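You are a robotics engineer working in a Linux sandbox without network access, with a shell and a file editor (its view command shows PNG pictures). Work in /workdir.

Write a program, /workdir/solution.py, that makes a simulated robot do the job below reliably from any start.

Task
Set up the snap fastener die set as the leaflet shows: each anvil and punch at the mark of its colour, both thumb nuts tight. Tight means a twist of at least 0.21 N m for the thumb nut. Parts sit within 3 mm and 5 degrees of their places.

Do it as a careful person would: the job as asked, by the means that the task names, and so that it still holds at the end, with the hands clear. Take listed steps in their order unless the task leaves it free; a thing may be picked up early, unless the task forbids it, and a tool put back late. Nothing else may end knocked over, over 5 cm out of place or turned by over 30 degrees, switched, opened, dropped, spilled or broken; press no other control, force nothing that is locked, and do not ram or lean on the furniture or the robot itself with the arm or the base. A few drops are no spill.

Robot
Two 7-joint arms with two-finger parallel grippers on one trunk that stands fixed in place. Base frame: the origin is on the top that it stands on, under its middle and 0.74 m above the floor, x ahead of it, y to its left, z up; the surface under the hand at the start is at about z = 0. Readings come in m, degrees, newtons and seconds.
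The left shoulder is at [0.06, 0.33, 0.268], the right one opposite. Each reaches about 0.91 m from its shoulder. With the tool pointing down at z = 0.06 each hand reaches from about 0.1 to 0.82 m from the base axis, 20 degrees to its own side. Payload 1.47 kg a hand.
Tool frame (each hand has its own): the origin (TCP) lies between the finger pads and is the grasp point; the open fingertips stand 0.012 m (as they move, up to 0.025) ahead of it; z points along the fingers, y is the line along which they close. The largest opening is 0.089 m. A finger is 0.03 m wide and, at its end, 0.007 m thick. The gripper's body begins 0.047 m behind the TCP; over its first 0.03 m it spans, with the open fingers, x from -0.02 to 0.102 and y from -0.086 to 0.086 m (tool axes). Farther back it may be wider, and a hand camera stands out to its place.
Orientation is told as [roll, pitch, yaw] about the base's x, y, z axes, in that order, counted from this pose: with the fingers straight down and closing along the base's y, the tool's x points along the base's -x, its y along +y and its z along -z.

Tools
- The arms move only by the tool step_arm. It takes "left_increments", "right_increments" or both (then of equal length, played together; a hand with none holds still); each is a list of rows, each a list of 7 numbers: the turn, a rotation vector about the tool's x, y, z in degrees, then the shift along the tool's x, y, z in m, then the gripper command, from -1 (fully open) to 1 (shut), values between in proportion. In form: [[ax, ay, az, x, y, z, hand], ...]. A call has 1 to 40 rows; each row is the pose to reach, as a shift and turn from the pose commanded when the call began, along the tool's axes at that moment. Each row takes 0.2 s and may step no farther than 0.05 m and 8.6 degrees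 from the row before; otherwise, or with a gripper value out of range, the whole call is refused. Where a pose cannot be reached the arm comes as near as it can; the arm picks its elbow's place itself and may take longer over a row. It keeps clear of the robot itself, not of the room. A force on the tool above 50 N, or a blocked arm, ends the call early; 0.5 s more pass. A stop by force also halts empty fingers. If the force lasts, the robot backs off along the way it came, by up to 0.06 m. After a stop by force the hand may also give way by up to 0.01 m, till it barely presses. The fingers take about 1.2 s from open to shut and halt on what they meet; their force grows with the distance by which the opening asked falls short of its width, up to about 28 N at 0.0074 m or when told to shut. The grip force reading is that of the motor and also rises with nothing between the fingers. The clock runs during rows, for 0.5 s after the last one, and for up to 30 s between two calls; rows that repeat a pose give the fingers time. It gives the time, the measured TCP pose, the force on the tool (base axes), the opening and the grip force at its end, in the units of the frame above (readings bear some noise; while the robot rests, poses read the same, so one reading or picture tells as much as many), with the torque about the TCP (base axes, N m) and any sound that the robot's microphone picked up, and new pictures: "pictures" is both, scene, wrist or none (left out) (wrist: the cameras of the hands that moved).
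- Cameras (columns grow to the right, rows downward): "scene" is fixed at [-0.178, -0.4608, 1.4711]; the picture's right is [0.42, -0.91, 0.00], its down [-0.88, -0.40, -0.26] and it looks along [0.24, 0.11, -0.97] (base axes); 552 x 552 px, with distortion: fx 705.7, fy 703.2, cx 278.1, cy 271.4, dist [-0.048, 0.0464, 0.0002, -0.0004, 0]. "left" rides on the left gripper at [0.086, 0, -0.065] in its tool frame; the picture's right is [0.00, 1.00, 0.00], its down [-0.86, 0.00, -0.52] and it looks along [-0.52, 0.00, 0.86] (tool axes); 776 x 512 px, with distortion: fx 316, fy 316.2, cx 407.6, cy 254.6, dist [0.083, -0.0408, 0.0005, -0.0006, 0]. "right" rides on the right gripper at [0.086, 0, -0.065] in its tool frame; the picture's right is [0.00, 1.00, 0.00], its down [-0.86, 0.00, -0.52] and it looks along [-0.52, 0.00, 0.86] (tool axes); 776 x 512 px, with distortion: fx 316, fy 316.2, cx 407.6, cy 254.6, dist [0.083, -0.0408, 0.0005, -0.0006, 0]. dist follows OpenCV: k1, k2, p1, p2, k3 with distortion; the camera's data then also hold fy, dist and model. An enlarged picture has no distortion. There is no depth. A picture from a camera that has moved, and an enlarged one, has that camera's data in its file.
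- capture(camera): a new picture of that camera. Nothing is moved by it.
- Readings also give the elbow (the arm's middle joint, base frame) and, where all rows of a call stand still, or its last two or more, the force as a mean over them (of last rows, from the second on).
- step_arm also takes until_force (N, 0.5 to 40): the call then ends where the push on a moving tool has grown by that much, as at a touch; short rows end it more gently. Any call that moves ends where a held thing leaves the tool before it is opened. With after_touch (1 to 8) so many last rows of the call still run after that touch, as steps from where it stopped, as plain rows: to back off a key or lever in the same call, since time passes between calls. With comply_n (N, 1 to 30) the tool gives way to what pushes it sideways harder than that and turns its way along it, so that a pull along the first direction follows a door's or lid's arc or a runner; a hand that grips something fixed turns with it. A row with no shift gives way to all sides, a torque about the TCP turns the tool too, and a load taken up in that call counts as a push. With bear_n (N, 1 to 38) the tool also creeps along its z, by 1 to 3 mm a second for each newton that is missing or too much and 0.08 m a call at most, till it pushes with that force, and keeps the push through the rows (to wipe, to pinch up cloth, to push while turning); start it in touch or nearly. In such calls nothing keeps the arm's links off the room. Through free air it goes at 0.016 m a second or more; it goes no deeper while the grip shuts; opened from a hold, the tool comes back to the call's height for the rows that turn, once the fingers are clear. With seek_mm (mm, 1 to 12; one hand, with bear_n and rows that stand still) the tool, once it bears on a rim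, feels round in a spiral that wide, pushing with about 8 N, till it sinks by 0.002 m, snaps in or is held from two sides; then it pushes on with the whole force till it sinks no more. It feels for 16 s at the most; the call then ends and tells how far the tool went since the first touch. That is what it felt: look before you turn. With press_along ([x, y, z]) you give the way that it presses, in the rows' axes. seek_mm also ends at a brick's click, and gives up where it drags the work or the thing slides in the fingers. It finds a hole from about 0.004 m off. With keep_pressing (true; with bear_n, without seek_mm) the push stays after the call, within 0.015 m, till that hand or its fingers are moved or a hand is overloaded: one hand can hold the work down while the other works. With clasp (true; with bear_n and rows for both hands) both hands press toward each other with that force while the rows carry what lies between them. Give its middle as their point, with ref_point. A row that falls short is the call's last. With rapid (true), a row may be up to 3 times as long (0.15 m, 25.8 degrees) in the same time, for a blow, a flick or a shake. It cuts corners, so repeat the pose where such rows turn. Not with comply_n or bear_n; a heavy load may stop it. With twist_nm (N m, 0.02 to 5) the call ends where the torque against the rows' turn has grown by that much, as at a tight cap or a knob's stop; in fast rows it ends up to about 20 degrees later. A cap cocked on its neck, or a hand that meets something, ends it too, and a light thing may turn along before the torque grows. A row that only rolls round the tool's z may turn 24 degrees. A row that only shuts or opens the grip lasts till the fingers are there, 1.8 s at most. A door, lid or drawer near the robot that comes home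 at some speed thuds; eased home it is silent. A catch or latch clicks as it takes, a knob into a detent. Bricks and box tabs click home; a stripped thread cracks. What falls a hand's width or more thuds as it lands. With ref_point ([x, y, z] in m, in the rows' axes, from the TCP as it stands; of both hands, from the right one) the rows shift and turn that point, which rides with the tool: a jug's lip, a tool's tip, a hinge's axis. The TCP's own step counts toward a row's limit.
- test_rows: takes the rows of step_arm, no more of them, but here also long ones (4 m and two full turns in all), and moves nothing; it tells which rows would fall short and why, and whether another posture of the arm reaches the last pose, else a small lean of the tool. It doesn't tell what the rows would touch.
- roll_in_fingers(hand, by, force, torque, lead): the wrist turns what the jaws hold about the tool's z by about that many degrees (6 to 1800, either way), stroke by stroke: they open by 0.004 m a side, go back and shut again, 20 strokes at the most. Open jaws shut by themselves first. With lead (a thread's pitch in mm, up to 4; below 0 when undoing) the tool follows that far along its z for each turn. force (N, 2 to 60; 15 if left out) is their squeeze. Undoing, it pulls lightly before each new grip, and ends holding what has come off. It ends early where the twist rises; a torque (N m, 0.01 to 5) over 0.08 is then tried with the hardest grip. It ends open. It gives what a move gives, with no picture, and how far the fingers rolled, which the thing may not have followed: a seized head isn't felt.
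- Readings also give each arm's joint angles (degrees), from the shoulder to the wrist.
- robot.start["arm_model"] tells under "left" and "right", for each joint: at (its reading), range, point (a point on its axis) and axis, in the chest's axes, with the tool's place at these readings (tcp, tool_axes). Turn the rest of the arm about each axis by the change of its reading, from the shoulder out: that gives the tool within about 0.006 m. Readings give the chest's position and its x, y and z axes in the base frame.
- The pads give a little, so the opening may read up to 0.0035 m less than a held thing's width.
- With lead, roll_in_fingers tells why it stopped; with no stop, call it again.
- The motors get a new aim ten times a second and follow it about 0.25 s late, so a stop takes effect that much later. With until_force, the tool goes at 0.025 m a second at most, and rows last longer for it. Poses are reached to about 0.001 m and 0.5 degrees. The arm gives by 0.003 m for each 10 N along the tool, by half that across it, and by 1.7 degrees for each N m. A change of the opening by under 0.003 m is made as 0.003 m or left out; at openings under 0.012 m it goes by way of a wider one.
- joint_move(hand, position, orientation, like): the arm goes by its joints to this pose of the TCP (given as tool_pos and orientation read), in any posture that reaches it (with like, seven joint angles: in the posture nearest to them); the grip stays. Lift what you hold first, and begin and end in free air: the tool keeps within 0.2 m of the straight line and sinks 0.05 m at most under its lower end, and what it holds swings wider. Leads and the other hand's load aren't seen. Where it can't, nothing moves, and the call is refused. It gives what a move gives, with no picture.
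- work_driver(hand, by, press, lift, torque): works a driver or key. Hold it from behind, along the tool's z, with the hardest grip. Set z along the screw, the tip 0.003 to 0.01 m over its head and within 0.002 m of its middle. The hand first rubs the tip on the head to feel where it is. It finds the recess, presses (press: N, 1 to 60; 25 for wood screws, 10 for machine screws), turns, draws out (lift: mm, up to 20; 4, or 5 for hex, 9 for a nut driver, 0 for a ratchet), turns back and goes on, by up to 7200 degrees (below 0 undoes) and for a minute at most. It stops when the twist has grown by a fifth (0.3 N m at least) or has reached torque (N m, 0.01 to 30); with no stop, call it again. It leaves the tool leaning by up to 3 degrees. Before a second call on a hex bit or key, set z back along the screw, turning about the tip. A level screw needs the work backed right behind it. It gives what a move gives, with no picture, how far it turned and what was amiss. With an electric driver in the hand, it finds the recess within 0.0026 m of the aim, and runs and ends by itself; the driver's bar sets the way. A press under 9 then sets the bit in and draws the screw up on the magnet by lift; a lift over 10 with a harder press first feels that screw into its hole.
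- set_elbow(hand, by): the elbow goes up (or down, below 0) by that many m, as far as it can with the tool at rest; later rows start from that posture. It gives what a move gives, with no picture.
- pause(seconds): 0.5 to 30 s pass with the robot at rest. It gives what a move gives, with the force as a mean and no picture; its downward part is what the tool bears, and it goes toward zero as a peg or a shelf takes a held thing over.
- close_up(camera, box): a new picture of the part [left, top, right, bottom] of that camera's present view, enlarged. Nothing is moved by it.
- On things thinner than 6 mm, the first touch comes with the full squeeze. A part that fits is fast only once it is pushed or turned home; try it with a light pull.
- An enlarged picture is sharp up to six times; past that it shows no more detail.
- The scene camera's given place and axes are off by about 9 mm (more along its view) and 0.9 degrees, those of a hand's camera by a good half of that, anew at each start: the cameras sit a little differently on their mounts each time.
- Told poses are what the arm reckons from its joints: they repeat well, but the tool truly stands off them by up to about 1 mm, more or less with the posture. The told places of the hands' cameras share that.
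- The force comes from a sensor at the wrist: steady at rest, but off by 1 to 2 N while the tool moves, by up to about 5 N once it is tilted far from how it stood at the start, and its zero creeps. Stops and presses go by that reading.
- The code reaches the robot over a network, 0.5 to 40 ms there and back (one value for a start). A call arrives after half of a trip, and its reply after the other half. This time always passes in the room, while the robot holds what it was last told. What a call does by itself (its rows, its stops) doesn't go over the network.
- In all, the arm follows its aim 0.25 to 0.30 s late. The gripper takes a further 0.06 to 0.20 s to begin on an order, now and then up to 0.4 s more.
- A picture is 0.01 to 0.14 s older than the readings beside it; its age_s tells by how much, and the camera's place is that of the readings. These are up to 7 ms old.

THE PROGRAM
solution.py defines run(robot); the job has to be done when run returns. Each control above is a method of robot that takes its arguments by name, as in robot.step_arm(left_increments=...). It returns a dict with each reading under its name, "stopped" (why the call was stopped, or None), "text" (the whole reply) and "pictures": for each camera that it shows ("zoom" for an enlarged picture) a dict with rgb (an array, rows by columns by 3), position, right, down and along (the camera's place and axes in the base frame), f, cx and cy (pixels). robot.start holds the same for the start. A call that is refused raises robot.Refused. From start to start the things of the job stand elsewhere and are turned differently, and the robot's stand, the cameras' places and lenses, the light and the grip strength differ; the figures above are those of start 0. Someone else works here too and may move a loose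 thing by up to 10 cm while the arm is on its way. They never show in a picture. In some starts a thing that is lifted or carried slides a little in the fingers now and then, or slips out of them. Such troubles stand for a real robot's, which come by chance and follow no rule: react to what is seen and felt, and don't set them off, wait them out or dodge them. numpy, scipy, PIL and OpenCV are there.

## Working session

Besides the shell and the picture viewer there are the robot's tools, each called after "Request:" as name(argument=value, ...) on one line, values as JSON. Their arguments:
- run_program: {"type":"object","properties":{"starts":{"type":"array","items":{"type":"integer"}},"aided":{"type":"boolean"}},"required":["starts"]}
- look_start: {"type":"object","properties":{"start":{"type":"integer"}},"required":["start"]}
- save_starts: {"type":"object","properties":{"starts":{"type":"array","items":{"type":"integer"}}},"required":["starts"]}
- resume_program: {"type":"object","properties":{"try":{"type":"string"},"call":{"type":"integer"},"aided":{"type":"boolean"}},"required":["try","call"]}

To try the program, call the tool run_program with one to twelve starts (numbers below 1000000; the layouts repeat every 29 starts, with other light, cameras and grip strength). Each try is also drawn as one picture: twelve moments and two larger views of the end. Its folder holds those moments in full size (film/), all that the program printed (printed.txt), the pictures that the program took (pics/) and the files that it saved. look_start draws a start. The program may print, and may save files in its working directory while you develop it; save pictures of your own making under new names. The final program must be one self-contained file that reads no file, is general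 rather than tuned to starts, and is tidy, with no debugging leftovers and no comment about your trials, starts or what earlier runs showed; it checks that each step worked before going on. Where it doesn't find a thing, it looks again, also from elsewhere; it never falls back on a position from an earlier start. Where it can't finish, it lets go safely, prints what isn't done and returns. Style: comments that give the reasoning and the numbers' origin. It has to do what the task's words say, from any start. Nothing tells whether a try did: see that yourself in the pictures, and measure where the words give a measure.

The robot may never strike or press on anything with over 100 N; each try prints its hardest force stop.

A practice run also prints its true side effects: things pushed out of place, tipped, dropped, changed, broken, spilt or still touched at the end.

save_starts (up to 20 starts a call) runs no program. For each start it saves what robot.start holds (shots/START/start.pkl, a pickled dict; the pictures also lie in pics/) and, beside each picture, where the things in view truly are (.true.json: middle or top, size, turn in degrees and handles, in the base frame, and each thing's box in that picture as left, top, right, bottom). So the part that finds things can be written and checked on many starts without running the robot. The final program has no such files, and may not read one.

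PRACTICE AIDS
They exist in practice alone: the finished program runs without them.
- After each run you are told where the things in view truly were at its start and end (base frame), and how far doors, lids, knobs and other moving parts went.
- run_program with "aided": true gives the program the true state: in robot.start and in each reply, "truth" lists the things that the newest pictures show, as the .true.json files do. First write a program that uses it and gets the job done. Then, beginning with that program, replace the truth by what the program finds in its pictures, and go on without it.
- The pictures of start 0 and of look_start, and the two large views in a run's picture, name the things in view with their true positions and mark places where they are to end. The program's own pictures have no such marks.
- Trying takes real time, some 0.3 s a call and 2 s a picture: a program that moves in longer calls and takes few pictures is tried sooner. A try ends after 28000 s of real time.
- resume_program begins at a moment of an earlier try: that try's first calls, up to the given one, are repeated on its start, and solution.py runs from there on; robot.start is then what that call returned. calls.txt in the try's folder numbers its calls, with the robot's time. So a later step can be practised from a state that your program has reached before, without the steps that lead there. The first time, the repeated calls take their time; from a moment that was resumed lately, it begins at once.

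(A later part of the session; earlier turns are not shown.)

```bash
cd /workdir; cat src/h_bench.py src/i_grip.py
```

```text
# ---------------------------------------------------------------------------------------------
# The bench: what is known of the table, and the looks that keep it up to date.
# ---------------------------------------------------------------------------------------------

HEADINGS = np.arange(-180, 180, 20)


class Bench:
    def __init__(self, robot):
        self.fixtures, self.parts = [STAND, UNSEEN], []
        self.shoe = self.marks = None
        self.arms = [Arm(robot, name, self.obstacles) for name in ('left', 'right')]
        self.arms[0].other, self.arms[1].other = self.arms[::-1]
        self.chance = np.random.default_rng(0)

    def obstacles(self, *but):
        held = [arm.held for arm in self.arms]
        return self.fixtures + [part for part in self.parts if part not in held and part not in but]

    def park(self, arm):
        """Out to its own side and high above the table, where it hides and hinders nothing."""
        place = np.array([0.16, 0.62 * arm.side, 0.33])
        if norm(arm.T[:3, 3] - place) > 0.01:
            arm.travel_to_any([shift(*place) @ turn('z', -yaw * arm.side) @ DOWN for yaw in (120, 150)])
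            arm.parked = arm.T, arm.q

    def use(self, arm):
        """Clear the way for one arm. The two reckon the shoe's place up to 1.5 mm apart."""
        self.park(arm.other)
        if arm.shoe is not None:
            self.place_shoe(arm.shoe)
        return arm

    def place_shoe(self, T):
        change = T @ inv(self.shoe.T)
        for body in [self.shoe, *(part for part in self.parts if part.seat is not None)]:
            body.T = change @ body.T

    def arms_for(self, point):
        """Both arms, the one better placed for this point first. Right beside its own base an
        arm is cramped, and a parked one is woken only for a real gain."""
        def cost(arm):
            distance = norm((point - arm.chain.shoulder)[:2])
            return max(distance, 0.6 - 2 * distance) + 0.12 * (arm.T[1, 3] * arm.side > 0.6)

        return sorted(self.arms, key=cost)

    def overview(self, arm, x, y):
        """A whole picture from 0.42 m above a point, the fingers toward the far side if it may be."""
        self.use(arm).travel_to_any([viewpoint(np.array([x, y, 0]), 0.42, 8, h) for h in HEADINGS],
                                    np.abs(HEADINGS))
        return arm.picture()

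    def overviews(self, places):
        """Overviews of those places (x, y) that an arm can get above."""
        views = []
        for x, y in places:
            for arm in self.arms_for(np.array([x + 0.15, y, 0])):
                with contextlib.suppress(Trouble):
                    views.append(self.overview(arm, x, y))
                    break
        return views

    def calibrate(self, arm):
        """Find the shoe, and look at it from all sides to learn where this hand's camera sits."""
        views, found = [], None
        for y in (self.shoe.T[1, 3] if self.shoe else 0, -0.15, 0.15, -0.3, 0.3):
            views.append(self.overview(arm, 0.25, y))
            if found := spot_shoe(views[-1]):
                break
        if not found:
            raise Trouble('the shoe is not to be seen')
        middle, sightings = found[0][:3, 3], []
        aside = np.arange(-45, 46, 15)
        for heading, slant in ((0, 20), (90, 35), (180, 20), (270, 35), (45, 15), (315, 15), (135, 15)):
            with contextlib.suppress(Trouble):
                arm.travel_to_any([viewpoint(middle, 0.3, slant, heading + h) for h in aside], 2 * abs(aside))
                view = arm.picture(cuboid(middle, (0.075, 0.15, 0.01)))
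                if found := spot_shoe(view):
                    sightings.append((view, inv(view.T) @ found[0]))
                    self.marks = found[1]
            if len(sightings) >= 4:
                shoe, misfit = calibrate(arm, sightings)
                log(arm.name, 'shoe', shoe[:3, 3], 'misfit', misfit, self.marks)  # DEV
                if misfit < 1.5 * MM:
                    arm.shoe, self.shoe = shoe, self.shoe or Body(SHOE, shoe)
                    return views
        raise Trouble(f'the {arm.name} camera could not be calibrated')

    def survey_places(self, scatter=0.0):
        """Places from which the table is seen to 0.6 m either side of the shoe, left side first."""
        places = [(0.42, 0.08), (0.42, 0.33), (0.2, 0.33), (0.2, -0.2), (0.2, -0.42), (0.42, -0.42),
                  (0.42, -0.17)]
        return places + self.chance.uniform(-scatter, scatter, (7, 2)) + (0, self.shoe.T[1, 3])

    def survey(self):
        """Calibrate both cameras and find everything on the table."""
        left, right = self.arms
        with contextlib.suppress(Trouble):
            self.park(right)
        views = self.calibrate(left) + self.overviews(self.survey_places()[:3])
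        views += self.calibrate(right) + self.overviews(self.survey_places()[3:])
        while not (leaflet := find_leaflet(views)):
            if len(views) > 25:
                raise Trouble('the leaflet is not to be seen')
            views += self.overviews(self.survey_places(0.08))
        self.fixtures = [STAND, self.shoe, leaflet, Body(WALL, shift(leaflet.T[0, 3]))]
        for shape in RACKS[::-1]:
            guesses = long_patches(views, 'wood', 0.85 * shape.high[2], 0.15, [leaflet])
            T = best_fit(shape, 'wood', guesses, views, self.fixtures)
            self.fixtures += [] if T is None else [Body(shape, T)]
        self.find_missing(views)
        for guard in (part for part in self.parts if part.kind is GUARD):
            T, _ = fit_edges(Body(HOLDER, level(guard.T[:3, 3] * (1, 1, 0), guard.T[:3, 1])), views,
                             self.obstacles(), (0, 0, 0.5, 1, 5, 0), guard.T, COARSE[1:])
            self.fixtures.append(Body(HOLDER, T))

    def look_closely(self, middle, points, arm=None):
        """Two enlarged pictures of these points, from directions 45 degrees or more apart."""
        failure = None
        for arm in [arm] if arm else self.arms_for(middle):
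            tools = np.array([viewpoint(middle, 0.24 + 0.4 * np.ptp(points, axis=0).max(), slant, heading)
                              for slant in (15, 30, 45) for heading in HEADINGS])
            eyes = carry(tools, [CAMERA])[:, 0]
            screens = [body for body in self.obstacles() if body.distance(middle[None]) > 3 * MM]
            screens.append(Balls(*(array[arm.chain.link < 2] for array in (arm.chain.middles, arm.chain.radii))))
            targets = points[clearance(screens[:-1], points) > 0]
            costs = np.array([600 * np.any([body.hides(targets, eye) for body in screens], 0).mean()
                              for eye in eyes])
            try:
                self.use(arm).travel_to_any(tools, costs + 60 * (angle(eyes - middle, UP) < 20))
                first = arm.picture(points)
                apart = angle(eyes - middle, first.eye - middle) > 45
                arm.travel_to_any(tools[apart], costs[apart])
                return [first, arm.picture(points)]
            except Trouble as trouble:
                failure = trouble
        raise failure

    def missing(self, colour):
        """The kinds of which a part of this colour is unaccounted for."""
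        return [kind for kind in STEPS if colour in kind.colours
                and sum(part.kind is kind and part.colour == colour for part in self.parts)
                < len(kind.seats) // len(kind.colours)]

    def examine_bar(self, kind, guesses, sigma):
        """Look closely at a bar that may be in one of these poses, and note it if so."""
        points = carry(np.array(guesses), kind.shape.skin[::10]).reshape(-1, 3)
        views = self.look_closely(points.mean(0), points)
        T = best_fit(kind.shape, kind.colours[0], guesses, views, self.obstacles(), sigma)
        self.parts += [] if T is None else [Part(kind, kind.colours[0], T)]

    def find_bars(self, views, tumbled):
        """A bar that stands as it should shows by its colour or by its two holes. One that may
        have fallen is searched for by its edges, and seen from near in every attitude."""
        known = self.obstacles()
        for kind, guesses in (
                (GUARD, (T @ shift(z=5 * MM) for T in long_patches(views, 'yellow', 0.045, 0.14, known))),
                (PLATE, hole_pairs(views, 0.014, 0.2, known)),
                (FENCE, hole_pairs(views, 0.016, 0.11, known))):
            if kind not in self.missing(kind.colours[0]):
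                continue
            sigma = TUMBLED if tumbled else ON_TABLE
            guesses = [*guesses, *(tumbled_bars(kind, views, self.obstacles()) if tumbled else [])]
            T = best_fit(kind.shape, kind.colours[0], guesses, views, self.obstacles(), sigma)
            if T is not None:
                axis = pose((kind.shape.low + kind.shape.high) / 2)
                rolls = (0, 90, 180, 270) if tumbled and kind is not GUARD else (0,)
                with contextlib.suppress(Trouble):
                    self.examine_bar(kind, [T @ axis @ turn('y', roll) @ inv(axis) for roll in rolls], sigma)

    def examine(self, colour, places):
        """Look closely at places near one another where a round part of this colour may be, and
        note it if so."""
        kinds = [kind for kind in self.missing(colour) if kind.is_round]
        reach, middle = 0.045 if PUNCH in kinds else 0.025, np.mean(places, 0)
        views = self.look_closely(middle, np.vstack([cuboid(place + 0.01 * UP, (reach, reach, 0.02))
                                                     for place in places]))
        known = self.obstacles()
        nearer = [place for place in round_places(views, colour, known) if norm(place - middle) < 0.03]
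        part = identify(kinds, colour, [*nearer[:2], *places], views, known)
        log('examine', colour, places[0], nearer, part)  # DEV
        self.parts += [part] if part else []

    def find_missing(self, views, tumbled=False):
        """Look for the parts that are unaccounted for, where these pictures hint at them."""
        self.find_bars(views, tumbled)
        colours = ('red', 'green', 'blue', 'yellow', 'orange', 'black')
        hints = {colour: round_places(views, colour, self.obstacles())[:6]
                 for colour in colours if self.missing(colour)}
        # In each round, as many of the likeliest places as parts are lacking, from left to right.
        while due := [(colour, hints[colour].pop(0)) for colour in hints
                      for _ in range(self.lacking(colour)) if hints[colour]]:
            for colour, place in sorted(due, key=lambda hint: hint[1][1], reverse=bool(self.arms[0].T[1, 3] < 0.6)):
                if self.lacking(colour) and clearance(self.obstacles(), place[None]) > 3 * MM:
                    with contextlib.suppress(Trouble):
                        self.examine(colour, [place])

    def lacking(self, colour):
        kinds = [kind for kind in self.missing(colour) if kind.is_round]
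        return (sum(len(kind.seats) // len(kind.colours) for kind in kinds)
                - sum(part.kind in kinds and part.colour == colour for part in self.parts))

    def forget_gone(self, parts, views):
        """Forget those of the parts that these pictures should show and do not."""
        for part in parts:
            known = self.obstacles(part)
            best = sorted((view for view in views if view.shows(part.points, known).mean() > 0.7),
                          key=lambda view: norm(view.eye - part.middle))[:3]
            if best and (score := refit(Part(part.kind, part.colour, part.T), best, known, np.ones(6))) < 0.45:
                log('  gone', part, score)  # DEV
                self.parts.remove(part)

    def review(self, places):
        """Look the table over from these places: forget the loose parts that are no longer where
        they were, and search for all that are unaccounted for."""
        views = self.overviews(places)
        self.forget_gone([part for part in self.parts if part.seat is None], views)
        self.find_missing(views, tumbled=True)

    def complete(self):
        return len(self.parts) == sum(len(kind.seats) for kind in STEPS)

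    def find_again(self, part, guesses=()):
        """Search for a part whose pose is in doubt: first at these poses, then round about its
        last place, then on the whole table."""
        self.parts.remove(part)
        with contextlib.suppress(Trouble):
            if guesses and part.kind.is_round:
                self.examine(part.colour, [carry(T, part.kind.middle) for T in guesses])
            elif guesses:
                self.examine_bar(part.kind, guesses, TUMBLED)
        for places in (part.middle[:2] + np.array([(0, 0), (-0.08, 0.13), (-0.08, -0.13)]),
                       self.survey_places(0.03)):
            if not self.complete():
                self.review(places)


# ---------------------------------------------------------------------------------------------
# Choosing grips. Costs are on one scale with the arm's degrees of joint travel: 100 is a real
# drawback. Every choice is checked against the hand's shape and the things around.
# ---------------------------------------------------------------------------------------------

APPROACH = 0.06                 # the last stretch to a grip runs this far along the fingers
GAPS = (7 * MM, 3.5 * MM)       # room between each pad and the part: usual, and in a narrow place
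TIP_ROOM = 0.7 * MM             # between the fingertips and the table
HANDOVER_COST, ASIDE_COST = 260, 520

# tool: the tool's pose in the part's frame. slant: degrees off coming straight down on its top.
Grip = collections.namedtuple('Grip', 'cost tool width slant')


def batches(items, size):
    items = iter(items)
    while batch := list(itertools.islice(items, size)):
        yield batch


def back(tools, by=APPROACH):
    return tools @ shift(z=-by)


def lean(tools):
    """Degrees by which the fingers are off pointing straight down."""
    return angle(tools[..., :3, 2], -UP)


def pinches(kind):
    """The pairs of faces that the pads can press on, as (frame midway between them, extent along
    the frame's z, width, slants to try). A fallen bar can also be taken by its top and bottom."""
    slants = range(-170, 181, 10) if kind.is_round else range(-30, 31, 10)
    upside_down = range(150, 211, 10) if kind is PLATE else []
    for low, high, width in kind.zones:
        frame = pose((low + high) / 2 * UP, [[0, 1, 0], [1, 0, 0], [0, 0, -1]])
        yield frame, high - low, width, [*slants, *upside_down]
    if kind in (FENCE, GUARD):
        half_width, _, height = kind.shape.high
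        yield pose(height / 2 * UP, [[0, 0, 1], [1, 0, 0], [0, 1, 0]]), 2 * half_width, height, slants


@functools.cache
def grips(kind):
    """All sound ways to pinch a part across its length, cheapest first."""
    found = []
    for frame, extent, width, slants in pinches(kind):
        # Where the pads can touch: along a line on a round part, all over the side of a bar.
        xs = [0] if kind.is_round else np.arange(-0.06, 0.061, 0.004)
        patch = np.array([(x, 0, z) for x in xs for z in np.arange(-extent / 2, extent / 2 + 1e-6, 0.5 * MM)])
        tip, hand = fingertip(width), hand_shape(round(width / MM))
        wider = carry(inv(frame), kind.shape.skin)
        wider = wider[np.abs(wider[:, 1]) > width / 2 + MM]
        asides = np.arange(-28, 29, 4) if kind.is_round else np.arange(-40, 41, 10)
        offsets = np.array([shift(aside * MM, 0, depth * MM - tip)
                            for aside in asides for depth in np.arange(-6, 25, 1.5)])
        for slant in slants:
            for tool in turn('y', slant) @ offsets:
                # A pad is 30 mm wide; what lies within 2.5 mm of its edges does not count, except
                # on a thing so thin that only the very tips can reach it.
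                touch = carry(inv(tool), patch)
                on = ((np.abs(touch[:, 0]) < 0.0125) & (touch[:, 2] > -0.01)
                      & (touch[:, 2] < tip - (2.5 if extent > 5 * MM else 0.5) * MM))
                length = np.ptp(patch[on, 2]) if on.any() else 0
                if length < min(4 * MM, extent / 2):
                    continue
                # The hand has to pass the part's wider portions on its way in.
                way_in = inv([tool, back(tool, 0.012), back(tool, 0.03)])
                if len(wider) and hand.distance(carry(way_in, wider)).min() < 1.5 * MM:
                    continue
                middle, tool = touch[on].mean(0), frame @ tool
                lever = norm(carry(tool, middle) - kind.middle) * (1 if kind.is_round else 2)
                cost = (12 * max(min(extent - 3 * MM, 0.012) - length, 0) + 4 * abs(middle[0])
                        + 8 * max(middle[2] + 6 * MM - tip, 0) + 1.5 * (tip - middle[2]) + lever) / MM
                # Held by its shank, a part should have its head on the camera's side.
                cost += 50 * (kind.is_round and width < kind.zones[0, 2] and carry(inv(tool), kind.middle)[0] < 0)
                found.append(Grip(cost, tool, width, round(lean(tool))))
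    return sorted(found, key=lambda grip: grip.cost)


def hand_gap(tools, opening, bodies):
    """For each tool pose, how far the hand stays from the bodies and the table. The fingertips
    and a few other points are tried first, since they rule out most of what does not fit."""
    skin = hand_shape(round(opening / MM)).skin
    gaps = np.ones(len(tools))
    for points in (skin[skin[:, 2] > skin[:, 2].max() - MM][::2], skin[::19], skin):
        if (left := gaps > 0).any():
            gaps[left] = clearance(bodies, carry(tools[left], points)).min(-1)
    return gaps


def crowding(gaps):
    """Poses are known to about a millimetre: less room than that is none, 5 mm is plenty."""
    return np.where(gaps < 1.2 * MM, np.inf, 7 * (np.maximum(5 * MM - gaps, 0) / MM) ** 2)


def near(bodies, point, reach=0.22):
    return [body for body in bodies if body.distance(point[None]) < reach]


def settings(kind, grip, seat, bodies):
    """The ways to let a part go at its seat from this grip, as (cost, tool, drop). Once it is
    well on its way in, it may slide down the rest by itself."""
    tools, found = seat @ kind.twins @ grip.tool, []
    tools, bodies = tools[lean(tools) < 63], near(bodies, seat[:3, 3])
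    for drop in np.array([0, 0.15, 0.3, 0.45]) * kind.entry:
        raised = shift(z=drop) @ tools
        gaps = hand_gap(raised, grip.width + 2 * GAPS[1], bodies)
        costs = crowding(gaps + 0.7 * MM) + 150 * drop / kind.entry + 2.5 * lean(tools)
        found += [(cost, tool, drop) for cost, tool in zip(costs, tools) if cost < np.inf]
        tools = tools[gaps < 3 * MM]
    return sorted(found, key=lambda setting: setting[0])


def takeovers(kind, giver):
    """The grips from straight above its top in which the other hand can take the part over from
    this grip. They are tried from the deepest on, till one leaves plenty of room."""
    high = shift(z=1)                                   # away from the table
    holder = [Body(hand_shape(round((giver.width + 2 * gap) / MM)), high @ giver.tool) for gap in (0, GAPS[1])]
    twins, found = kind.twins[::2 if kind.is_round else 1], []
    for grip in grips(kind):
        if grip.slant == 0 and grip.width == kind.zones[0, 2] and not (kind.is_round and grip.tool[1, 3]):
            tools = twins @ grip.tool
            extras = crowding(hand_gap(high @ tools, grip.width + 2 * GAPS[0], holder) - 0.5 * MM)
            found += [grip._replace(cost=grip.cost + extra, tool=tool)
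                      for extra, tool in zip(extras, tools) if extra < np.inf]
            if extras.min() < 10:
                break
    return sorted(found, key=lambda taker: taker.cost)


def end_grips(part):
    """Upright grips on the two ends of a round part that lies close along a wall. They may be
    up to 18 degrees askew, which is well within the pads' friction."""
    ends = carry(part.T, [0 * UP, part.shape.high[2] * UP])
    width = norm(ends[1] - ends[0])
    if part.kind.is_round and abs(part.T[2, 2]) < 0.3:
        height = max(ends[:, 2].min() - 6 * MM, 1.6 * MM) + fingertip(width)
        for skew, half, aside in itertools.product(range(-18, 19, 6), (0, 180), range(-12, 13, 3)):
            tool = (level((*ends.mean(0)[:2], height), ends[1] - ends[0]) @ turn('z', skew + half)
                    @ DOWN @ shift(aside * MM))
            if np.abs(carry(inv(tool), ends)[:, 0]).max() < 0.0135:
                yield Grip(80 + 4 * abs(skew) + 4 * abs(aside), inv(part.T) @ tool, width, 90)


def pickings(part, bodies, seat, shoulders):
    """Ways to take a part up, as (cost, grip, gap, what follows): it goes to its seat directly,
    or by way of the other hand, or it is first set aside in the open. They come in lists of
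    about equal cost, the cheapest first."""
    kind, around = part.kind, near(bodies, part.middle)
    choice = grips(kind) + list(end_grips(part))
    tools = part.T @ kind.twins[:, None] @ np.array([grip.tool for grip in choice])
    costs, widths, slants = (np.array([getattr(grip, field) for grip in choice])
                             for field in ('cost', 'width', 'slant'))
    sideways = np.arange(len(choice)) < len(grips(kind))
    # The pads should stand upright, so that both reach equally far down the part.
    costs = costs + 2 * lean(tools) + 200 * np.abs(tools[..., 2, 1])
    # The wrist, 0.27 m behind the TCP, is cramped right above an arm's base.
    wrists = back(tools, 0.27)[..., None, :2, 3]
    costs += 3000 * np.maximum(0.19 - norm(wrists - shoulders[:, :2], axis=-1).min(-1), 0)
    lowest = tools[..., 2, 3] + fingertip(widths) * tools[..., 2, 2] - 0.016 * np.abs(tools[..., 2, 0])
    possible = (lean(tools) < 47) & (lowest > TIP_ROOM)
    possible[1:, ~sideways] = False
    routes = {'aside': (ASIDE_COST, lean(tools) < 25)}
    if seat is not None:
        routes.update(direct=(2.5 * slants, sideways & (slants <= 60)), handover=(HANDOVER_COST, sideways))
    rated = []
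    for route, (extra, suits) in routes.items():
        at = np.nonzero(possible & suits)
        rated += zip((costs + extra)[at], *at, itertools.repeat(route))
    rated.sort()

    @functools.cache
    def onward(number, route):
        grip = choice[number]
        if route == 'direct':
            return min((cost - 2.5 * grip.slant for cost, _, _ in settings(kind, grip, seat, bodies)), default=np.inf)
        if route == 'handover':
            return min((taker.cost for taker in takeovers(kind, grip)), default=np.inf)
        return 0

    # The table is known better than any thing, so the fingertips may come 3 mm closer to it.
    lift, waiting, settled = shift(z=3 * MM), [], set()
    around = [Body(body.shape, lift @ body.T) for body in around]

    def bearing(twin, number, route):
        """Grips that differ only by a shift are alike for the arm; one good one of them will do."""
        return np.round(tools[twin, number, :3, :3], 2).tobytes(), widths[number], route

    for batch in itertools.chain(batches((item for item in rated if bearing(*item[1:]) not in settled), 100), [[]]):
        for width in {widths[number] for _, _, number, _ in batch}:
            some = [item for item in batch if widths[item[2]] == width]
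            at = lift @ np.array([tools[twin, number] for _, twin, number, _ in some])
            extras = np.array([crowding(hand_gap(at, width + 2 * gap, around)) + extra
                               for gap, extra in zip(GAPS, (0, 45))])
            for (cost, twin, number, route), extra, gap in zip(some, extras.min(0), extras.argmin(0)):
                if extra < np.inf and onward(number, route) < np.inf and bearing(twin, number, route) not in settled:
                    grip = choice[number]._replace(tool=kind.twins[twin] @ choice[number].tool)
                    waiting.append((cost + extra + onward(number, route), grip, GAPS[gap], route,
                                    bearing(twin, number, route)))
        waiting.sort(key=lambda item: item[0])
        while waiting and (not batch or waiting[0][0] + 30 <= batch[-1][0]):
            alike = {}
            for *way, key in waiting:
                if way[0] < waiting[0][0] + 70 and len(alike) < 24:
                    alike.setdefault(key, way)
            settled.update(alike)
            waiting = [item for item in waiting if item[-1] not in settled]
            yield list(alike.values())
```

```bash
cd /workdir; cat src/j_work.py src/k_job.py
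```

```text
# ---------------------------------------------------------------------------------------------
# Handling: take up, pass on, set aside, seat.
# ---------------------------------------------------------------------------------------------

TOUCH = 6                       # N; a moving tool's force reading is off by up to 2 N
LIFT = 0.07                     # clears a punch of its rack, and the guard of its holder
TWIST = 0.32                    # N m; half as much again as "tight", for the sensor's sake


def held_grip(arm):
    return Grip(0, inv(arm.grasp), arm.width, lean(inv(arm.grasp)))


class Handler(Bench):
    def courses(self, arm, ways):
        """Of these ways, those that the arm can follow to their end, cheapest first and each
        with a posture to begin in. A way is (cost, tool poses one after another, anything)."""
        by_start = {way[1][0].tobytes(): way for way in ways[::-1]}
        for _, T, q in arm.options([way[1][0] for way in ways], [way[0] for way in ways])[:40]:
            way, postures = by_start[T.tobytes()], [q]
            for stop in way[1][1:]:
                if postures[-1] is not None:
                    postures.append(arm.chain.follow(postures[-1], stop))
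            if (postures[-1] is not None and arm.chain.slack(np.array(postures)).min() > 6
                    and arm.link_room(postures).min() > 5 * MM):
                yield way, q

    def reach(self, arm, ways):
        """Go to the start of the best way. Returns that way, or None if there is none."""
        for way, q in itertools.islice(self.courses(arm, ways), 0, 18, 3):
            with contextlib.suppress(NoWay):
                arm.travel(way[1][0], q)
                return way
        return None

    def approach(self, part, offers):
        """Bring the better placed hand before one of the grips on offer, each given as (cost,
        grip, gap, anything). Returns the arm and the offer, or None."""
        known, ways = self.obstacles(part), []
        for offer in offers:
            cost, grip, gap, _ = offer
            tool = part.T @ grip.tool
            hidden = np.any([body.hides(part.points, carry(back(tool), CAMERA)) for body in known], 0).mean()
            if hand_gap(back(tool)[None], grip.width + 2 * gap, known)[0] > 5 * MM:
                ways.append((cost + 80 * hidden, [back(tool), tool, shift(z=LIFT) @ tool], offer))
        for arm in self.arms_for(part.middle) if ways else []:
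            with arm.other.supposed(*arm.other.parked):
                feasible = next(self.courses(arm, ways), None)
            if feasible:
                self.use(arm).set_opening(feasible[0][2][1].width + 2 * GAPS[0])
                if way := self.reach(arm, ways):
                    log('pick', part, arm.name, way[2][3], 'cost', round(way[0]), 'slant', way[2][1].slant, 'width', round(way[2][1].width / MM), 'gap', way[2][2], 'lean', round(float(lean(way[1][1]))))  # DEV
                    return arm, way[2]
        return None

    def grasp(self, arm, part, grip, gap, sigma=(1, 1, 1.5, 2, 2, 0.6)):
        """From a little way back: look at the part once more, go in, and shut the fingers."""
        arm.set_opening(grip.width + 2 * gap)
        before, known = part.T, self.obstacles(part)
        score = refit(part, [arm.picture(part.points)], known, sigma)
        moved = part.middle - carry(before, part.kind.middle)
        log('  hover', part, 'score', round(float(score), 2), 'moved', moved / MM, 'turned', np.degrees(difference(before, part.T)[:3]))  # DEV
        if score < 0.45 or norm(moved) > 5 * MM:
            part.T = before
            raise Trouble('it is not where it was')
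        tool = shift(*moved) @ before @ grip.tool if part.kind.is_round else part.T @ grip.tool
        tips = carry(tool, hand_shape(round(grip.width / MM)).skin)[:, 2].min()
        tool = shift(z=max(TIP_ROOM - tips, 0)) @ tool
        arm.slide(back(tool, 0.045))
        if arm.slide(tool, until_force=TOUCH) and norm(arm.T[:3, 3] - tool[:3, 3]) > 2 * MM:
            raise Trouble('a finger met something on its way')
        arm.set_opening(0)
        arm.width = grip.width
        if not arm.holds():
            raise Trouble('the fingers missed it')
        arm.held, arm.grasp = part, inv(grip.tool)

    def pick(self, part, seat, variety):
        """Take a part up from where it lies, for this seat or, with none, to set it aside. With
        variety, chance has a say, so that a grip that has failed is not simply tried again.
        Returns the arm and what is to follow."""
        shoulders = np.array([arm.chain.shoulder for arm in self.arms])
        for batch in itertools.islice(pickings(part, self.obstacles(part), seat, shoulders), 15):
            offers = [(cost + self.chance.uniform(0, variety), *rest) for cost, *rest in batch]
            if found := self.approach(part, offers):
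                arm, (_, grip, gap, route) = found
                self.grasp(arm, part, grip, gap)
                self.carry_on(arm, shift(z=LIFT) @ arm.aim, step=0.015)
                return arm, route
        raise NoGrip('there is no way to grip it')

    def carry_on(self, arm, T, **options):
        """A straight move with a part in the fingers."""
        arm.slide(T, **options)
        if not arm.holds():
            raise Trouble('it has slipped out')

    def sight_held(self, arm, looker=None, more=np.zeros((0, 3))):
        """See how the part sits in the fingers. Between the pads it can only have slid along
        them and turned about the line of closing; the other hand's camera, though, is off by up
        to 2 mm in any direction. Returns the picture."""
        part = arm.held
        view = (looker or arm).picture(np.r_[part.points, more])
        pinch, known, start = arm.T @ shift(z=0.015), self.obstacles(), part.T
        sigma = (1, 2, 1, 2, 2, 2) if looker else (0.3, 1.5, 0.3, 1, 0.4, 2.5)

        def attempt(x, z, degrees):
            part.T = pinch @ shift(x * MM, 0, z * MM) @ turn('y', degrees) @ inv(pinch) @ start
            return refit(part, [view], known, sigma, pinch), part.T

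        score, T = first = attempt(0, 0, 0)
        if score < 0.62:        # a far-off pose has to fit clearly better to be believed
            far = max((attempt(*guess) for guess in itertools.product(
                (-5, 0, 5), (-5, 0, 5, 10), range(-24, 25, 8))), key=lambda fit: fit[0])
            score, T = far if far[0] > score + 0.2 else first
            log('  far', round(float(far[0]), 2), six(inv(pinch) @ far[1] @ inv(start) @ pinch))  # DEV
        log('  held', part, 'score', round(float(first[0]), 2), round(float(score), 2), 'change', six(inv(pinch) @ T @ inv(start) @ pinch))  # DEV
        part.T = T if score > 0.4 else start
        if score <= 0.4:
            raise NoGrip('it is not to be made out in the fingers')
        arm.grasp = inv(arm.T) @ T
        return view

    def let_go(self, arm, gap=GAPS[1]):
        arm.set_opening(max(arm.width + 2 * gap, 0.013))
        arm.held = None
        arm.slide(back(arm.aim, 0.02), step=0.01)
        arm.slide(back(arm.aim, 0.035))

    def set_aside(self, arm):
        """Lay the part down the way it is held, where there is room all round it."""
        part, known, ways = self.use(arm).held, self.obstacles(), []
        points = carry(arm.T, arm.skin())
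        for x, y in itertools.product(np.arange(0.12, 0.44, 0.03), np.arange(-0.5, 0.51, 0.03)):
            move = shift(x - part.middle[0], y - part.middle[1], -points[:, 2].min())
            room = min(min(body.distance(carry(move, part.points[::3])).min(),
                           body.distance(carry(move, points[::11])).min() + 0.02) for body in known)
            cramped = 0.24 - norm((x, y) - arm.chain.shoulder[:2])
            cost = 300 * norm((x, y) - part.middle[:2]) + 6000 * max(0.07 - room, 0) + 3000 * max(cramped, 0)
            ways += [(cost, [shift(z=LIFT) @ move @ arm.T, move @ arm.T], None)] if room > 0.03 else []
        if not (way := self.reach(arm, sorted(ways, key=lambda way: way[0])[:40])):
            raise Trouble('there is no free place for it')
        self.carry_on(arm, shift(z=0.02) @ way[1][1])
        self.carry_on(arm, shift(z=-2 * MM) @ way[1][1], until_force=4)
        self.let_go(arm, GAPS[0])

    def meetings(self, giver, grip):
        """Poses for the giving hand, best first, in which the other can come to this grip: each
        hand from its own side, and rather from above than from below."""
        found = []
        for tilt, heading, roll in itertools.product(range(30, 91, 15), range(-60, 61, 30), range(0, 360, 30)):
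            tool = turn('zxz', roll, -giver.side * tilt, heading) @ DOWN
            other = tool @ giver.grasp @ grip.tool
            if lean(other) < 97 and other[1, 2] * giver.side > 0.3:
                steepest = max(lean(other), tilt)
                # A level hand needs more height, for its camera and its wrist.
                heights = (0.13, 0.19) if steepest < 70 else (0.19, 0.26)
                found += [(1.5 * steepest + 0.7 * abs(heading) + 300 * z + 200 * abs(y - 0.3 * giver.T[1, 3]),
                           shift(x, y, z) @ tool)
                          for x, y, z in itertools.product((0.24, 0.34), (-0.12, 0, 0.12), heights)]
        return sorted(found, key=lambda meeting: meeting[0])

    def hand_over(self, giver):
        """Pass the part to the other hand, which takes it from above its top."""
        taker, part, known = giver.other, giver.held, self.obstacles()
        self.sight_held(giver)
        holder = Body(giver.hand(), inv(giver.grasp))
        takers = sorted((grip._replace(cost=grip.cost + 150 * holder.hides(
            part.shape.skin, carry(back(grip.tool), CAMERA)).mean())
            for grip in takeovers(part.kind, held_grip(giver))), key=lambda grip: grip.cost)[:8]
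        if not takers:
            raise NoGrip('the other hand cannot get at it')
        taker.set_opening(takers[0].width + 2 * GAPS[0])
        for batch in batches(self.meetings(giver, takers[0])[:360], 24):
            costs, tools = (np.array(column) for column in zip(*batch))
            clear = giver.hand_room(tools) > 0.03
            for _, T, q in giver.options(tools[clear], costs[clear])[:60:10]:
                with giver.supposed(T, q):
                    ways = [(grip.cost, [back(part.T @ grip.tool), part.T @ grip.tool], grip) for grip in takers
                            if hand_gap(back(part.T @ grip.tool)[None], taker.opening, known)[0] > 0.03]
                    feasible = ways and next(self.courses(taker, ways), None)
                if not feasible or giver.chain.follow(q, back(T)) is None:
                    continue
                with contextlib.suppress(NoWay):
                    giver.travel(T, q)
                    if way := self.reach(taker, ways):
                        self.sight_held(giver, taker)
                        log('handover', part, 'at', T[:3, 3], 'leans', lean(T), lean(way[1][1]), 'cost', way[0])  # DEV
                        self.grasp(taker, part, way[2], GAPS[0], np.full(6, 1.5))
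                        self.let_go(giver)
                        return self.use(taker)
        raise NoGrip('there is no place where the hands can pass it')

    def lower(self, arm, number, twin, drop):
        """From above the seat: line the part up with it by sight, then lower it by feel till it
        is this far from home. Returns whether it got there."""
        part, kind = arm.held, arm.held.kind

        def goal(height):
            return shift(z=height) @ self.shoe.T @ kind.seats[number] @ twin @ inv(arm.grasp)

        def height():
            return (arm.T - goal(0))[2, 3]

        self.carry_on(arm, goal(kind.entry + 0.02))
        self.carry_on(arm, goal(kind.entry + 6 * MM), until_force=TOUCH)
        # One picture of both the part and the shoe cancels what the arm is off in this posture.
        seat = carry(self.shoe.T, kind.seats[number][:3, 3])
        view = self.sight_held(arm, more=cuboid(seat + kind.entry * UP, (0.03, 0.03, 0.005)))
        T, share = fit_edges(self.shoe, [view], [part, *self.obstacles(self.shoe)],
                             (0, 0, 0.05, 0.7, 0.7, 0.3), pose(seat), (1.5 * MM, 0.8 * MM, 0.5 * MM))
        log('  shoe', round(float(share), 2), six(inv(self.shoe.T) @ T))  # DEV
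        if share > 0.5:
            self.place_shoe(T)
        self.carry_on(arm, goal(kind.entry + 3 * MM), rest=1)
        self.carry_on(arm, goal(drop or -MM), until_force=TOUCH, step=0.004)
        log('  down: height', round(height() / MM, 1), 'drop', round(drop / MM, 1), 'off', (arm.T - goal(0))[:2, 3] / MM, 'force', arm.force, arm.torque)  # DEV
        if height() > drop + 1.5 * MM:          # it bears on a rim
            self.carry_on(arm, arm.aim, rest=2, bear_n=12, seek_mm=3,
                          press_along=(-UP @ arm.aim[:3, :3]).tolist())
            log('  seek: height', round(height() / MM, 1), 'off', (arm.T - goal(0))[:2, 3] / MM, 'force', arm.force, arm.torque)  # DEV
        if height() < max(drop + 2 * MM, 0.4 * kind.entry):
            return True
        self.carry_on(arm, shift(z=kind.entry + 0.03 - height()) @ arm.aim, step=0.01)
        return False

    def insert(self, arm, number):
        """Put the held part onto its seat and let go of it."""
        part, kind = arm.held, arm.held.kind
        for variety in (0, 60, 120):
            seat, planned = self.shoe.T @ kind.seats[number], arm.grasp
            ways = [(cost + self.chance.uniform(0, variety),
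                     [shift(z=kind.entry + 0.03) @ tool, tool, back(shift(z=drop) @ tool, 0.055)], drop)
                    for cost, tool, drop in settings(kind, held_grip(arm), seat, self.obstacles())[:30]]
            if not (way := ways and self.reach(arm, ways)):
                break
            log('insert', part, arm.name, 'cost', round(way[0]), 'drop', round(way[2] / MM, 1), 'lean', round(float(lean(way[1][1]))))  # DEV
            self.sight_held(arm)
            # If it has slid in the fingers, the hand's room at the seat has to be checked anew.
            slid = norm(carry(arm.grasp, part.shape.skin) - carry(planned, part.shape.skin), axis=1).max()
            if slid < 4 * MM and self.lower(arm, number, inv(seat) @ way[1][1] @ planned, way[2]):
                self.let_go(arm)
                return
        raise NoGrip('it cannot be seated from this grip')

    def confirm(self, arm, part, seat):
        """Whether the hand that has just let go of the part sees it at this pose."""
        part.T = seat
        score = refit(part, [arm.picture(part.points)], self.obstacles(part), (1, 1, 1, 1, 1, 1.5))
        log('  seated', part, round(float(score), 2), six(inv(seat) @ part.T), part.sits_at(seat))  # DEV
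        return score > 0.55 and part.sits_at(seat)

    def tighten(self, nut):
        """Run a nut down its stud, with the tool upright on its axis, till the twist is reached."""
        grip = next(grip for grip in grips(NUT) if grip.slant == 0 and abs(grip.tool[1, 3]) < MM)
        offers = [(0, grip._replace(tool=twin @ grip.tool), GAPS[0], None) for twin in NUT.spins]
        if not (found := self.approach(nut, offers)):
            raise NoWay('no hand can get above it')
        arm, (_, grip, gap, _) = found
        self.grasp(arm, nut, grip, gap, (0, 0, 0, 1, 1, 1.5))
        # The studs are M8, of 1.25 mm pitch. The whole way takes about four calls.
        for _ in range(8):
            stopped = arm.call('roll_in_fingers', hand=arm.name, by=1800, force=15, torque=TWIST,
                               lead=1.25)['stopped']
            arm.aim = arm.T
            log('  roll', stopped, (nut.T - self.shoe.T @ NUT.seats[nut.seat])[:3, 3] / MM)  # DEV
            if stopped:
                break
        self.let_go(arm, gap)
        home = shift(z=-THREAD) @ self.shoe.T @ NUT.seats[nut.seat]
        if not self.confirm(arm, nut, home):
            nut.T = shift(z=THREAD / 2) @ home
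            raise Trouble('it has not gone down to the plate')
        nut.T = home
        if 'torque asked' not in (stopped or ''):
            raise Trouble('it has not come tight')

    def withdraw(self, arm):
        """Get a hand back into free air after something has gone wrong."""
        if arm.held and (not arm.holds() or arm.held.seat is not None):
            arm.held = None
        if not arm.held and arm.command > 0.99:
            arm.set_opening(max(arm.width + 2 * GAPS[1], 0.013))
        for _ in range(4):
            if arm.hand_room(arm.T[None])[0] > 0.02:
                break
            arm.slide(shift(z=0.03) @ arm.aim if arm.held else back(arm.aim, 0.03), until_force=20)

    def free_hands(self):
        """Draw the hands back, an empty one first, and put down what they hold."""
        for _ in range(4):
            with contextlib.suppress(Trouble):
                for arm in sorted(self.arms, key=lambda arm: bool(arm.held and arm.holds())):
                    self.withdraw(arm)
                    if arm.held:
                        self.set_aside(arm)
                return
        raise Stuck('the hands cannot be freed')


# ---------------------------------------------------------------------------------------------
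# The job, in the leaflet's order.
# ---------------------------------------------------------------------------------------------

class Fitter(Handler):
    def __init__(self, robot):
        super().__init__(robot)
        self.tight = set()          # the numbers of the nuts that have reached their twist
        self.failures = []          # the places where a part's handling has begun and gone wrong

    def colour_for(self, kind, number):
        return self.marks[number] if len(kind.colours) > 1 else kind.colours[0]

    def seated(self, kind, number):
        return next((part for part in self.parts if part.kind is kind and part.seat == number), None)

    def due(self):
        """The seats that are not done, as (kind, number)."""
        return [(kind, number) for kind in STEPS for number in range(len(kind.seats))
                if not self.seated(kind, number) or kind is NUT and number not in self.tight]

    def note_seated(self):
        """Count each part as seated that has been seen at a seat which is due for it."""
        for (kind, number), part in itertools.product(self.due(), self.parts):
            seat = self.shoe.T @ kind.seats[number]
            if (part.kind is kind and part.seat is None and part.colour == self.colour_for(kind, number)
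                    and part.sits_at(seat)):
                part.T, part.seat = seat, number

    def inspect(self):
        """Look the set over. Only what lies loose on top of it can have been knocked off."""
        if exposed := [part for part in self.parts if part.seat is not None and part.kind in (SPRING, PUNCH, GUARD)]:
            points = np.vstack([part.points for part in exposed])
            with contextlib.suppress(Trouble):
                self.forget_gone(exposed, self.look_closely(points.mean(0), points))

    def setbacks(self, part):
        return sum(norm(part.middle - place) < 0.01 for place in self.failures)

    def choose(self, kind, number):
        """The part to take for this seat. If none is known, the table is searched for one."""
        colour = self.colour_for(kind, number)
        for scatter in (0, 0.05, 0.08, 0.1):
            if parts := [part for part in self.parts
                         if part.kind is kind and part.colour == colour and part.seat is None]:
                return min(parts, key=lambda part: self.setbacks(part) + norm(part.middle - self.shoe.T[:3, 3]))
            self.review(self.survey_places(scatter))
        raise Stuck(f'the {colour} {kind.name} is nowhere to be seen')

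    def install(self, kind, number):
        """One attempt to get a part onto this seat. What has fallen onto the shoe goes first."""
        part, seat = self.choose(kind, number), self.shoe.T @ kind.seats[number]
        over_shoe = Body(Shape([box(120, 260, (0, 100))]), self.shoe.T)
        strays = [other for other in self.parts
                  if other.seat is None and other is not part and over_shoe.distance(other.middle) < 0]
        part, start = (strays or [part])[0], (strays or [part])[0].middle
        try:
            arm, route = self.pick(part, None if strays else seat, 100 * self.setbacks(part))
            if route == 'aside':
                self.set_aside(arm)
            else:
                arm = self.hand_over(arm) if route == 'handover' else arm
                self.insert(arm, number)
                if self.confirm(arm, part, self.shoe.T @ kind.seats[number]):
                    return
        except Trouble as trouble:
            print(f'The {part}: {trouble}.')
            log('TROUBLE', part, trouble, traceback.format_exc().split('\n')[-5].strip())  # DEV
            checkpoint(self, 'trouble')  # DEV
            self.failures.append(start)
            self.free_hands()
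            self.inspect()
        # It is where it was let go, or somewhere on its way down to the seat, or it has fallen.
        above = norm((part.T - seat)[:2, 3]) < 0.02 and not strays
        guesses = [part.T] + [shift(z=z) @ seat for z in np.arange(0, kind.entry, 8 * MM) if above]
        self.find_again(part, [T for T in guesses if restless(Body(part.shape, T), self.obstacles(part)) < 0.3])

    def assemble(self):
        attempts = collections.Counter()
        while due := self.due():
            # Within a step the order is free, and one part may be in the way of another.
            kind, number = min((seat for seat in due if seat[0] is due[0][0]), key=attempts.__getitem__)
            attempts[kind, number] += 1
            if attempts[kind, number] > 8:
                raise Stuck(f'the {kind.name} will not go to its place')
            checkpoint(self, f'{kind.name} {number}')  # DEV
            if nut := self.seated(kind, number):
                try:
                    self.tighten(nut)
                    self.tight.add(number)
                except Trouble as trouble:
                    print(f'The {nut}: {trouble}.')
                    log('TROUBLE', nut, trouble)  # DEV
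                    self.free_hands()
            else:
                self.install(kind, number)
                self.note_seated()
            if not self.due():
                self.inspect()
```

```bash
cd /workdir; cat runs/015_start9/log.txt | cut -c1-220 | tail -60; ls runs/015_start9; cat dev/t14.py
```

```text
[ 240s c144 #53]   hover blue anvil score 0.76 moved [-0.34  0.29 -0.5 ] turned [ 0.05 -0.06 -0.  ]
[ 248s c151 #53] insert blue anvil left cost 34 drop 1.8 lean 0
[ 249s c152 #54]   held blue anvil score 0.72 0.72 change [-0.1  -0.06 -0.    0.17  0.22 -0.7 ]
[ 251s c155 #55]   held blue anvil score 0.82 0.82 change [-0.19 -0.21 -0.   -0.1  -0.38 -0.13]
[ 251s c155 #55]   shoe 0.89 [ 0.    0.   -0.02 -0.33 -0.04  0.37]
[ 254s c157 #55]   down: height 1.6 drop 1.8 off [0.04 0.24] force [ 0.   0.  -0.6] [-0.03 -0.02 -0.02]
[ 256s c161 #56]   seated blue anvil 0.99 [-0.01 -0.19  0.    0.4  -0.27  0.03] True
[ 256s c161 #56] == checkpoint 161 anvil 2
[ 266s c164 #56] pick red anvil left direct cost 60 slant 0 width 22 gap 0.007 lean 0
[ 267s c166 #57]   hover red anvil score 0.99 moved [-0.23  0.18 -0.66] turned [ 0.03 -0.01  0.  ]
[ 275s c173 #57] insert red anvil left cost 34 drop 1.8 lean 0
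[ 276s c174 #58]   held red anvil score 0.9 0.9 change [ 0.21 -0.44  0.   -0.19  0.18 -0.61]
[ 278s c177 #59]   held red anvil score 0.91 0.91 change [ 0.17  0.01  0.   -0.24 -0.14  0.1 ]
[ 278s c177 #59]   shoe 0.92 [ 0.    0.    0.01  0.28 -0.32  0.23]
[ 280s c179 #59]   down: height 2.0 drop 1.8 off [-0.13 -0.06] force [-0.1  0.  -0.6] [-0.02 -0.01 -0.01]
[ 283s c183 #60]   seated red anvil 0.99 [-0.14 -0.22 -0.    0.41 -0.61  0.76] True
[ 283s c183 #60] == checkpoint 183 anvil 0
[ 291s c187 #60] pick green anvil left aside cost 549 slant 80 width 22 gap 0.007 lean 10
[ 292s c189 #61]   hover green anvil score 0.8 moved [-0.2   0.08 -0.39] turned [ 0.09  0.24 -0.  ]
[ 308s c203 #63]    identify green [('anvil', 0.76, 90), ('anvil', 0.76, 90), ('anvil', 0.53, 90), ('anvil', 0.44, 78), ('anvil', 0.38, 111), ('anvil', 0.34, 43)]
[ 308s c203 #63] examine green [0.39 0.4  0.01] [array([0.39, 0.4 , 0.01])] green anvil
[ 308s c203 #63] == checkpoint 203 anvil 0
[ 314s c205 #63] pick green anvil left aside cost 549 slant 80 width 22 gap 0.007 lean 10
[ 315s c207 #64]   hover green anvil score 0.78 moved [ 0.22 -1.24  0.69] turned [-0.05  0.14  0.  ]
[ 334s c221 #66]    identify green [('anvil', 0.67, 90), ('anvil', 0.67, 90), ('anvil', 0.66, 90), ('anvil', 0.66, 90), ('anvil', 0.65, 90), ('anvil', 0.65, 90)]
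[ 334s c221 #66] examine green [0.39 0.4  0.01] [array([0.39, 0.4 , 0.01])] green anvil
[ 334s c221 #66] == checkpoint 221 anvil 0
[ 342s c223 #66] pick green anvil left aside cost 549 slant 80 width 22 gap 0.007 lean 10
[ 343s c225 #67]   hover green anvil score 0.81 moved [0.29 0.23 0.04] turned [ 0.09  0.06 -0.  ]
[ 360s c239 #69]    identify green [('anvil', 0.7, 90), ('anvil', 0.69, 90), ('anvil', 0.5, 90), ('anvil', 0.31, 57), ('anvil', 0.3, 113), ('anvil', 0.26, 72)]
[ 360s c239 #69] examine green [0.39 0.4  0.01] [array([0.39, 0.4 , 0.02])] green anvil
[ 360s c239 #69] == checkpoint 239 anvil 0
[ 365s c241 #69] pick green anvil left aside cost 549 slant 80 width 22 gap 0.007 lean 10
[ 367s c243 #70]   hover green anvil score 0.84 moved [ 0.07 -0.53 -0.11] turned [0.02 0.18 0.  ]
[ 384s c257 #72]    identify green [('anvil', 0.62, 90), ('anvil', 0.62, 90), ('anvil', 0.6, 90), ('anvil', 0.59, 90), ('anvil', 0.59, 90), ('anvil', 0.59, 90)]
[ 384s c257 #72] examine green [0.39 0.4  0.01] [array([0.39, 0.4 , 0.01])] green anvil
[ 384s c257 #72] == checkpoint 257 anvil 0
[ 392s c259 #72] pick green anvil left aside cost 549 slant 80 width 22 gap 0.007 lean 10
[ 394s c261 #73]   hover green anvil score 0.8 moved [-0.01  0.23 -0.35] turned [-0.12  0.11 -0.  ]
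[ 411s c275 #75]    identify green [('anvil', 0.73, 90), ('anvil', 0.71, 90), ('anvil', 0.49, 90), ('anvil', 0.48, 90), ('anvil', 0.39, 101), ('anvil', 0.29, 56)]
[ 411s c275 #75] examine green [0.39 0.4  0.01] [array([0.39, 0.4 , 0.02])] green anvil
[ 411s c275 #75] == checkpoint 275 anvil 0
[ 418s c277 #75] pick green anvil left aside cost 549 slant 80 width 22 gap 0.007 lean 10
[ 420s c279 #76]   hover green anvil score 0.82 moved [-0.22 -0.88 -0.01] turned [0.02 0.32 0.  ]
[ 437s c293 #78]    identify green [('anvil', 0.63, 90), ('anvil', 0.62, 90), ('anvil', 0.62, 90), ('anvil', 0.61, 90), ('anvil', 0.6, 90), ('anvil', 0.6, 90)]
[ 437s c293 #78] examine green [0.39 0.4  0.01] [array([0.39, 0.4 , 0.01])] green anvil
[ 437s c293 #78] == checkpoint 293 anvil 0
[ 446s c295 #78] pick green anvil left aside cost 549 slant 80 width 22 gap 0.007 lean 10
[ 447s c297 #79]   hover green anvil score 0.78 moved [ 0.1   0.13 -0.64] turned [-0.16 -0.12  0.  ]
[ 467s c311 #81]    identify green [('anvil', 0.65, 90), ('anvil', 0.65, 90), ('anvil', 0.64, 90), ('anvil', 0.64, 90), ('anvil', 0.64, 90), ('anvil', 0.63, 90)]
[ 467s c311 #81] examine green [0.39 0.4  0.01] [array([0.39, 0.4 , 0.02])] green anvil
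[ 467s c311 #81] Traceback (most recent call last):
  File "solution.py", line 2040, in run
    b.assemble()
    ~~~~~~~~~~^^
  File "solution.py", line 1972, in assemble
    raise Stuck(f'the {kind.name} will not go to its place')
<run_path>.Stuck: the anvil will not go to its place

[ 467s c311 #81] == checkpoint 311 failed
calls.txt
ck120.pkl
ck140.pkl
ck161.pkl
ck183.pkl
ck203.pkl
ck221.pkl
ck239.pkl
ck257.pkl
ck275.pkl
ck293.pkl
ck311.pkl
film
film.png
log.txt
pics
printed.txt
replies.txt
solution.py
start.pkl
views.pkl
from off import *
b=bench('013_start9',121); F,P=b.fixtures,b.parts
for k in STEPS:
    t=time.time(); g=grips(k); print(k.name,len(g),round(time.time()-t,1),[(round(x.cost),x.slant,(x.tool[:3,3]*1e3).round(1).tolist()) for x in g if x.slant==0][:3],collections.Counter((x.slant,round(x.width*1e3)) for x in g if not k.is_round))
sh=np.array([a.chain.shoulder for a in b.arms])
for p in P:
    t=time.time(); seat=F[1].T@p.kind.seats[0]
    L=next(pickings(p,F+[q for q in P if q is not p],seat,sh),[])
    print(p,p.middle,round(float(angle(p.T[:3,2],UP))),round(time.time()-t,1),len(L),[(round(c),g.slant,round(g.width*1e3),round(float(lean(p.T@g.tool))),gap*1e3,r[0]) for c,g,gap,r in L[::8]])
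```

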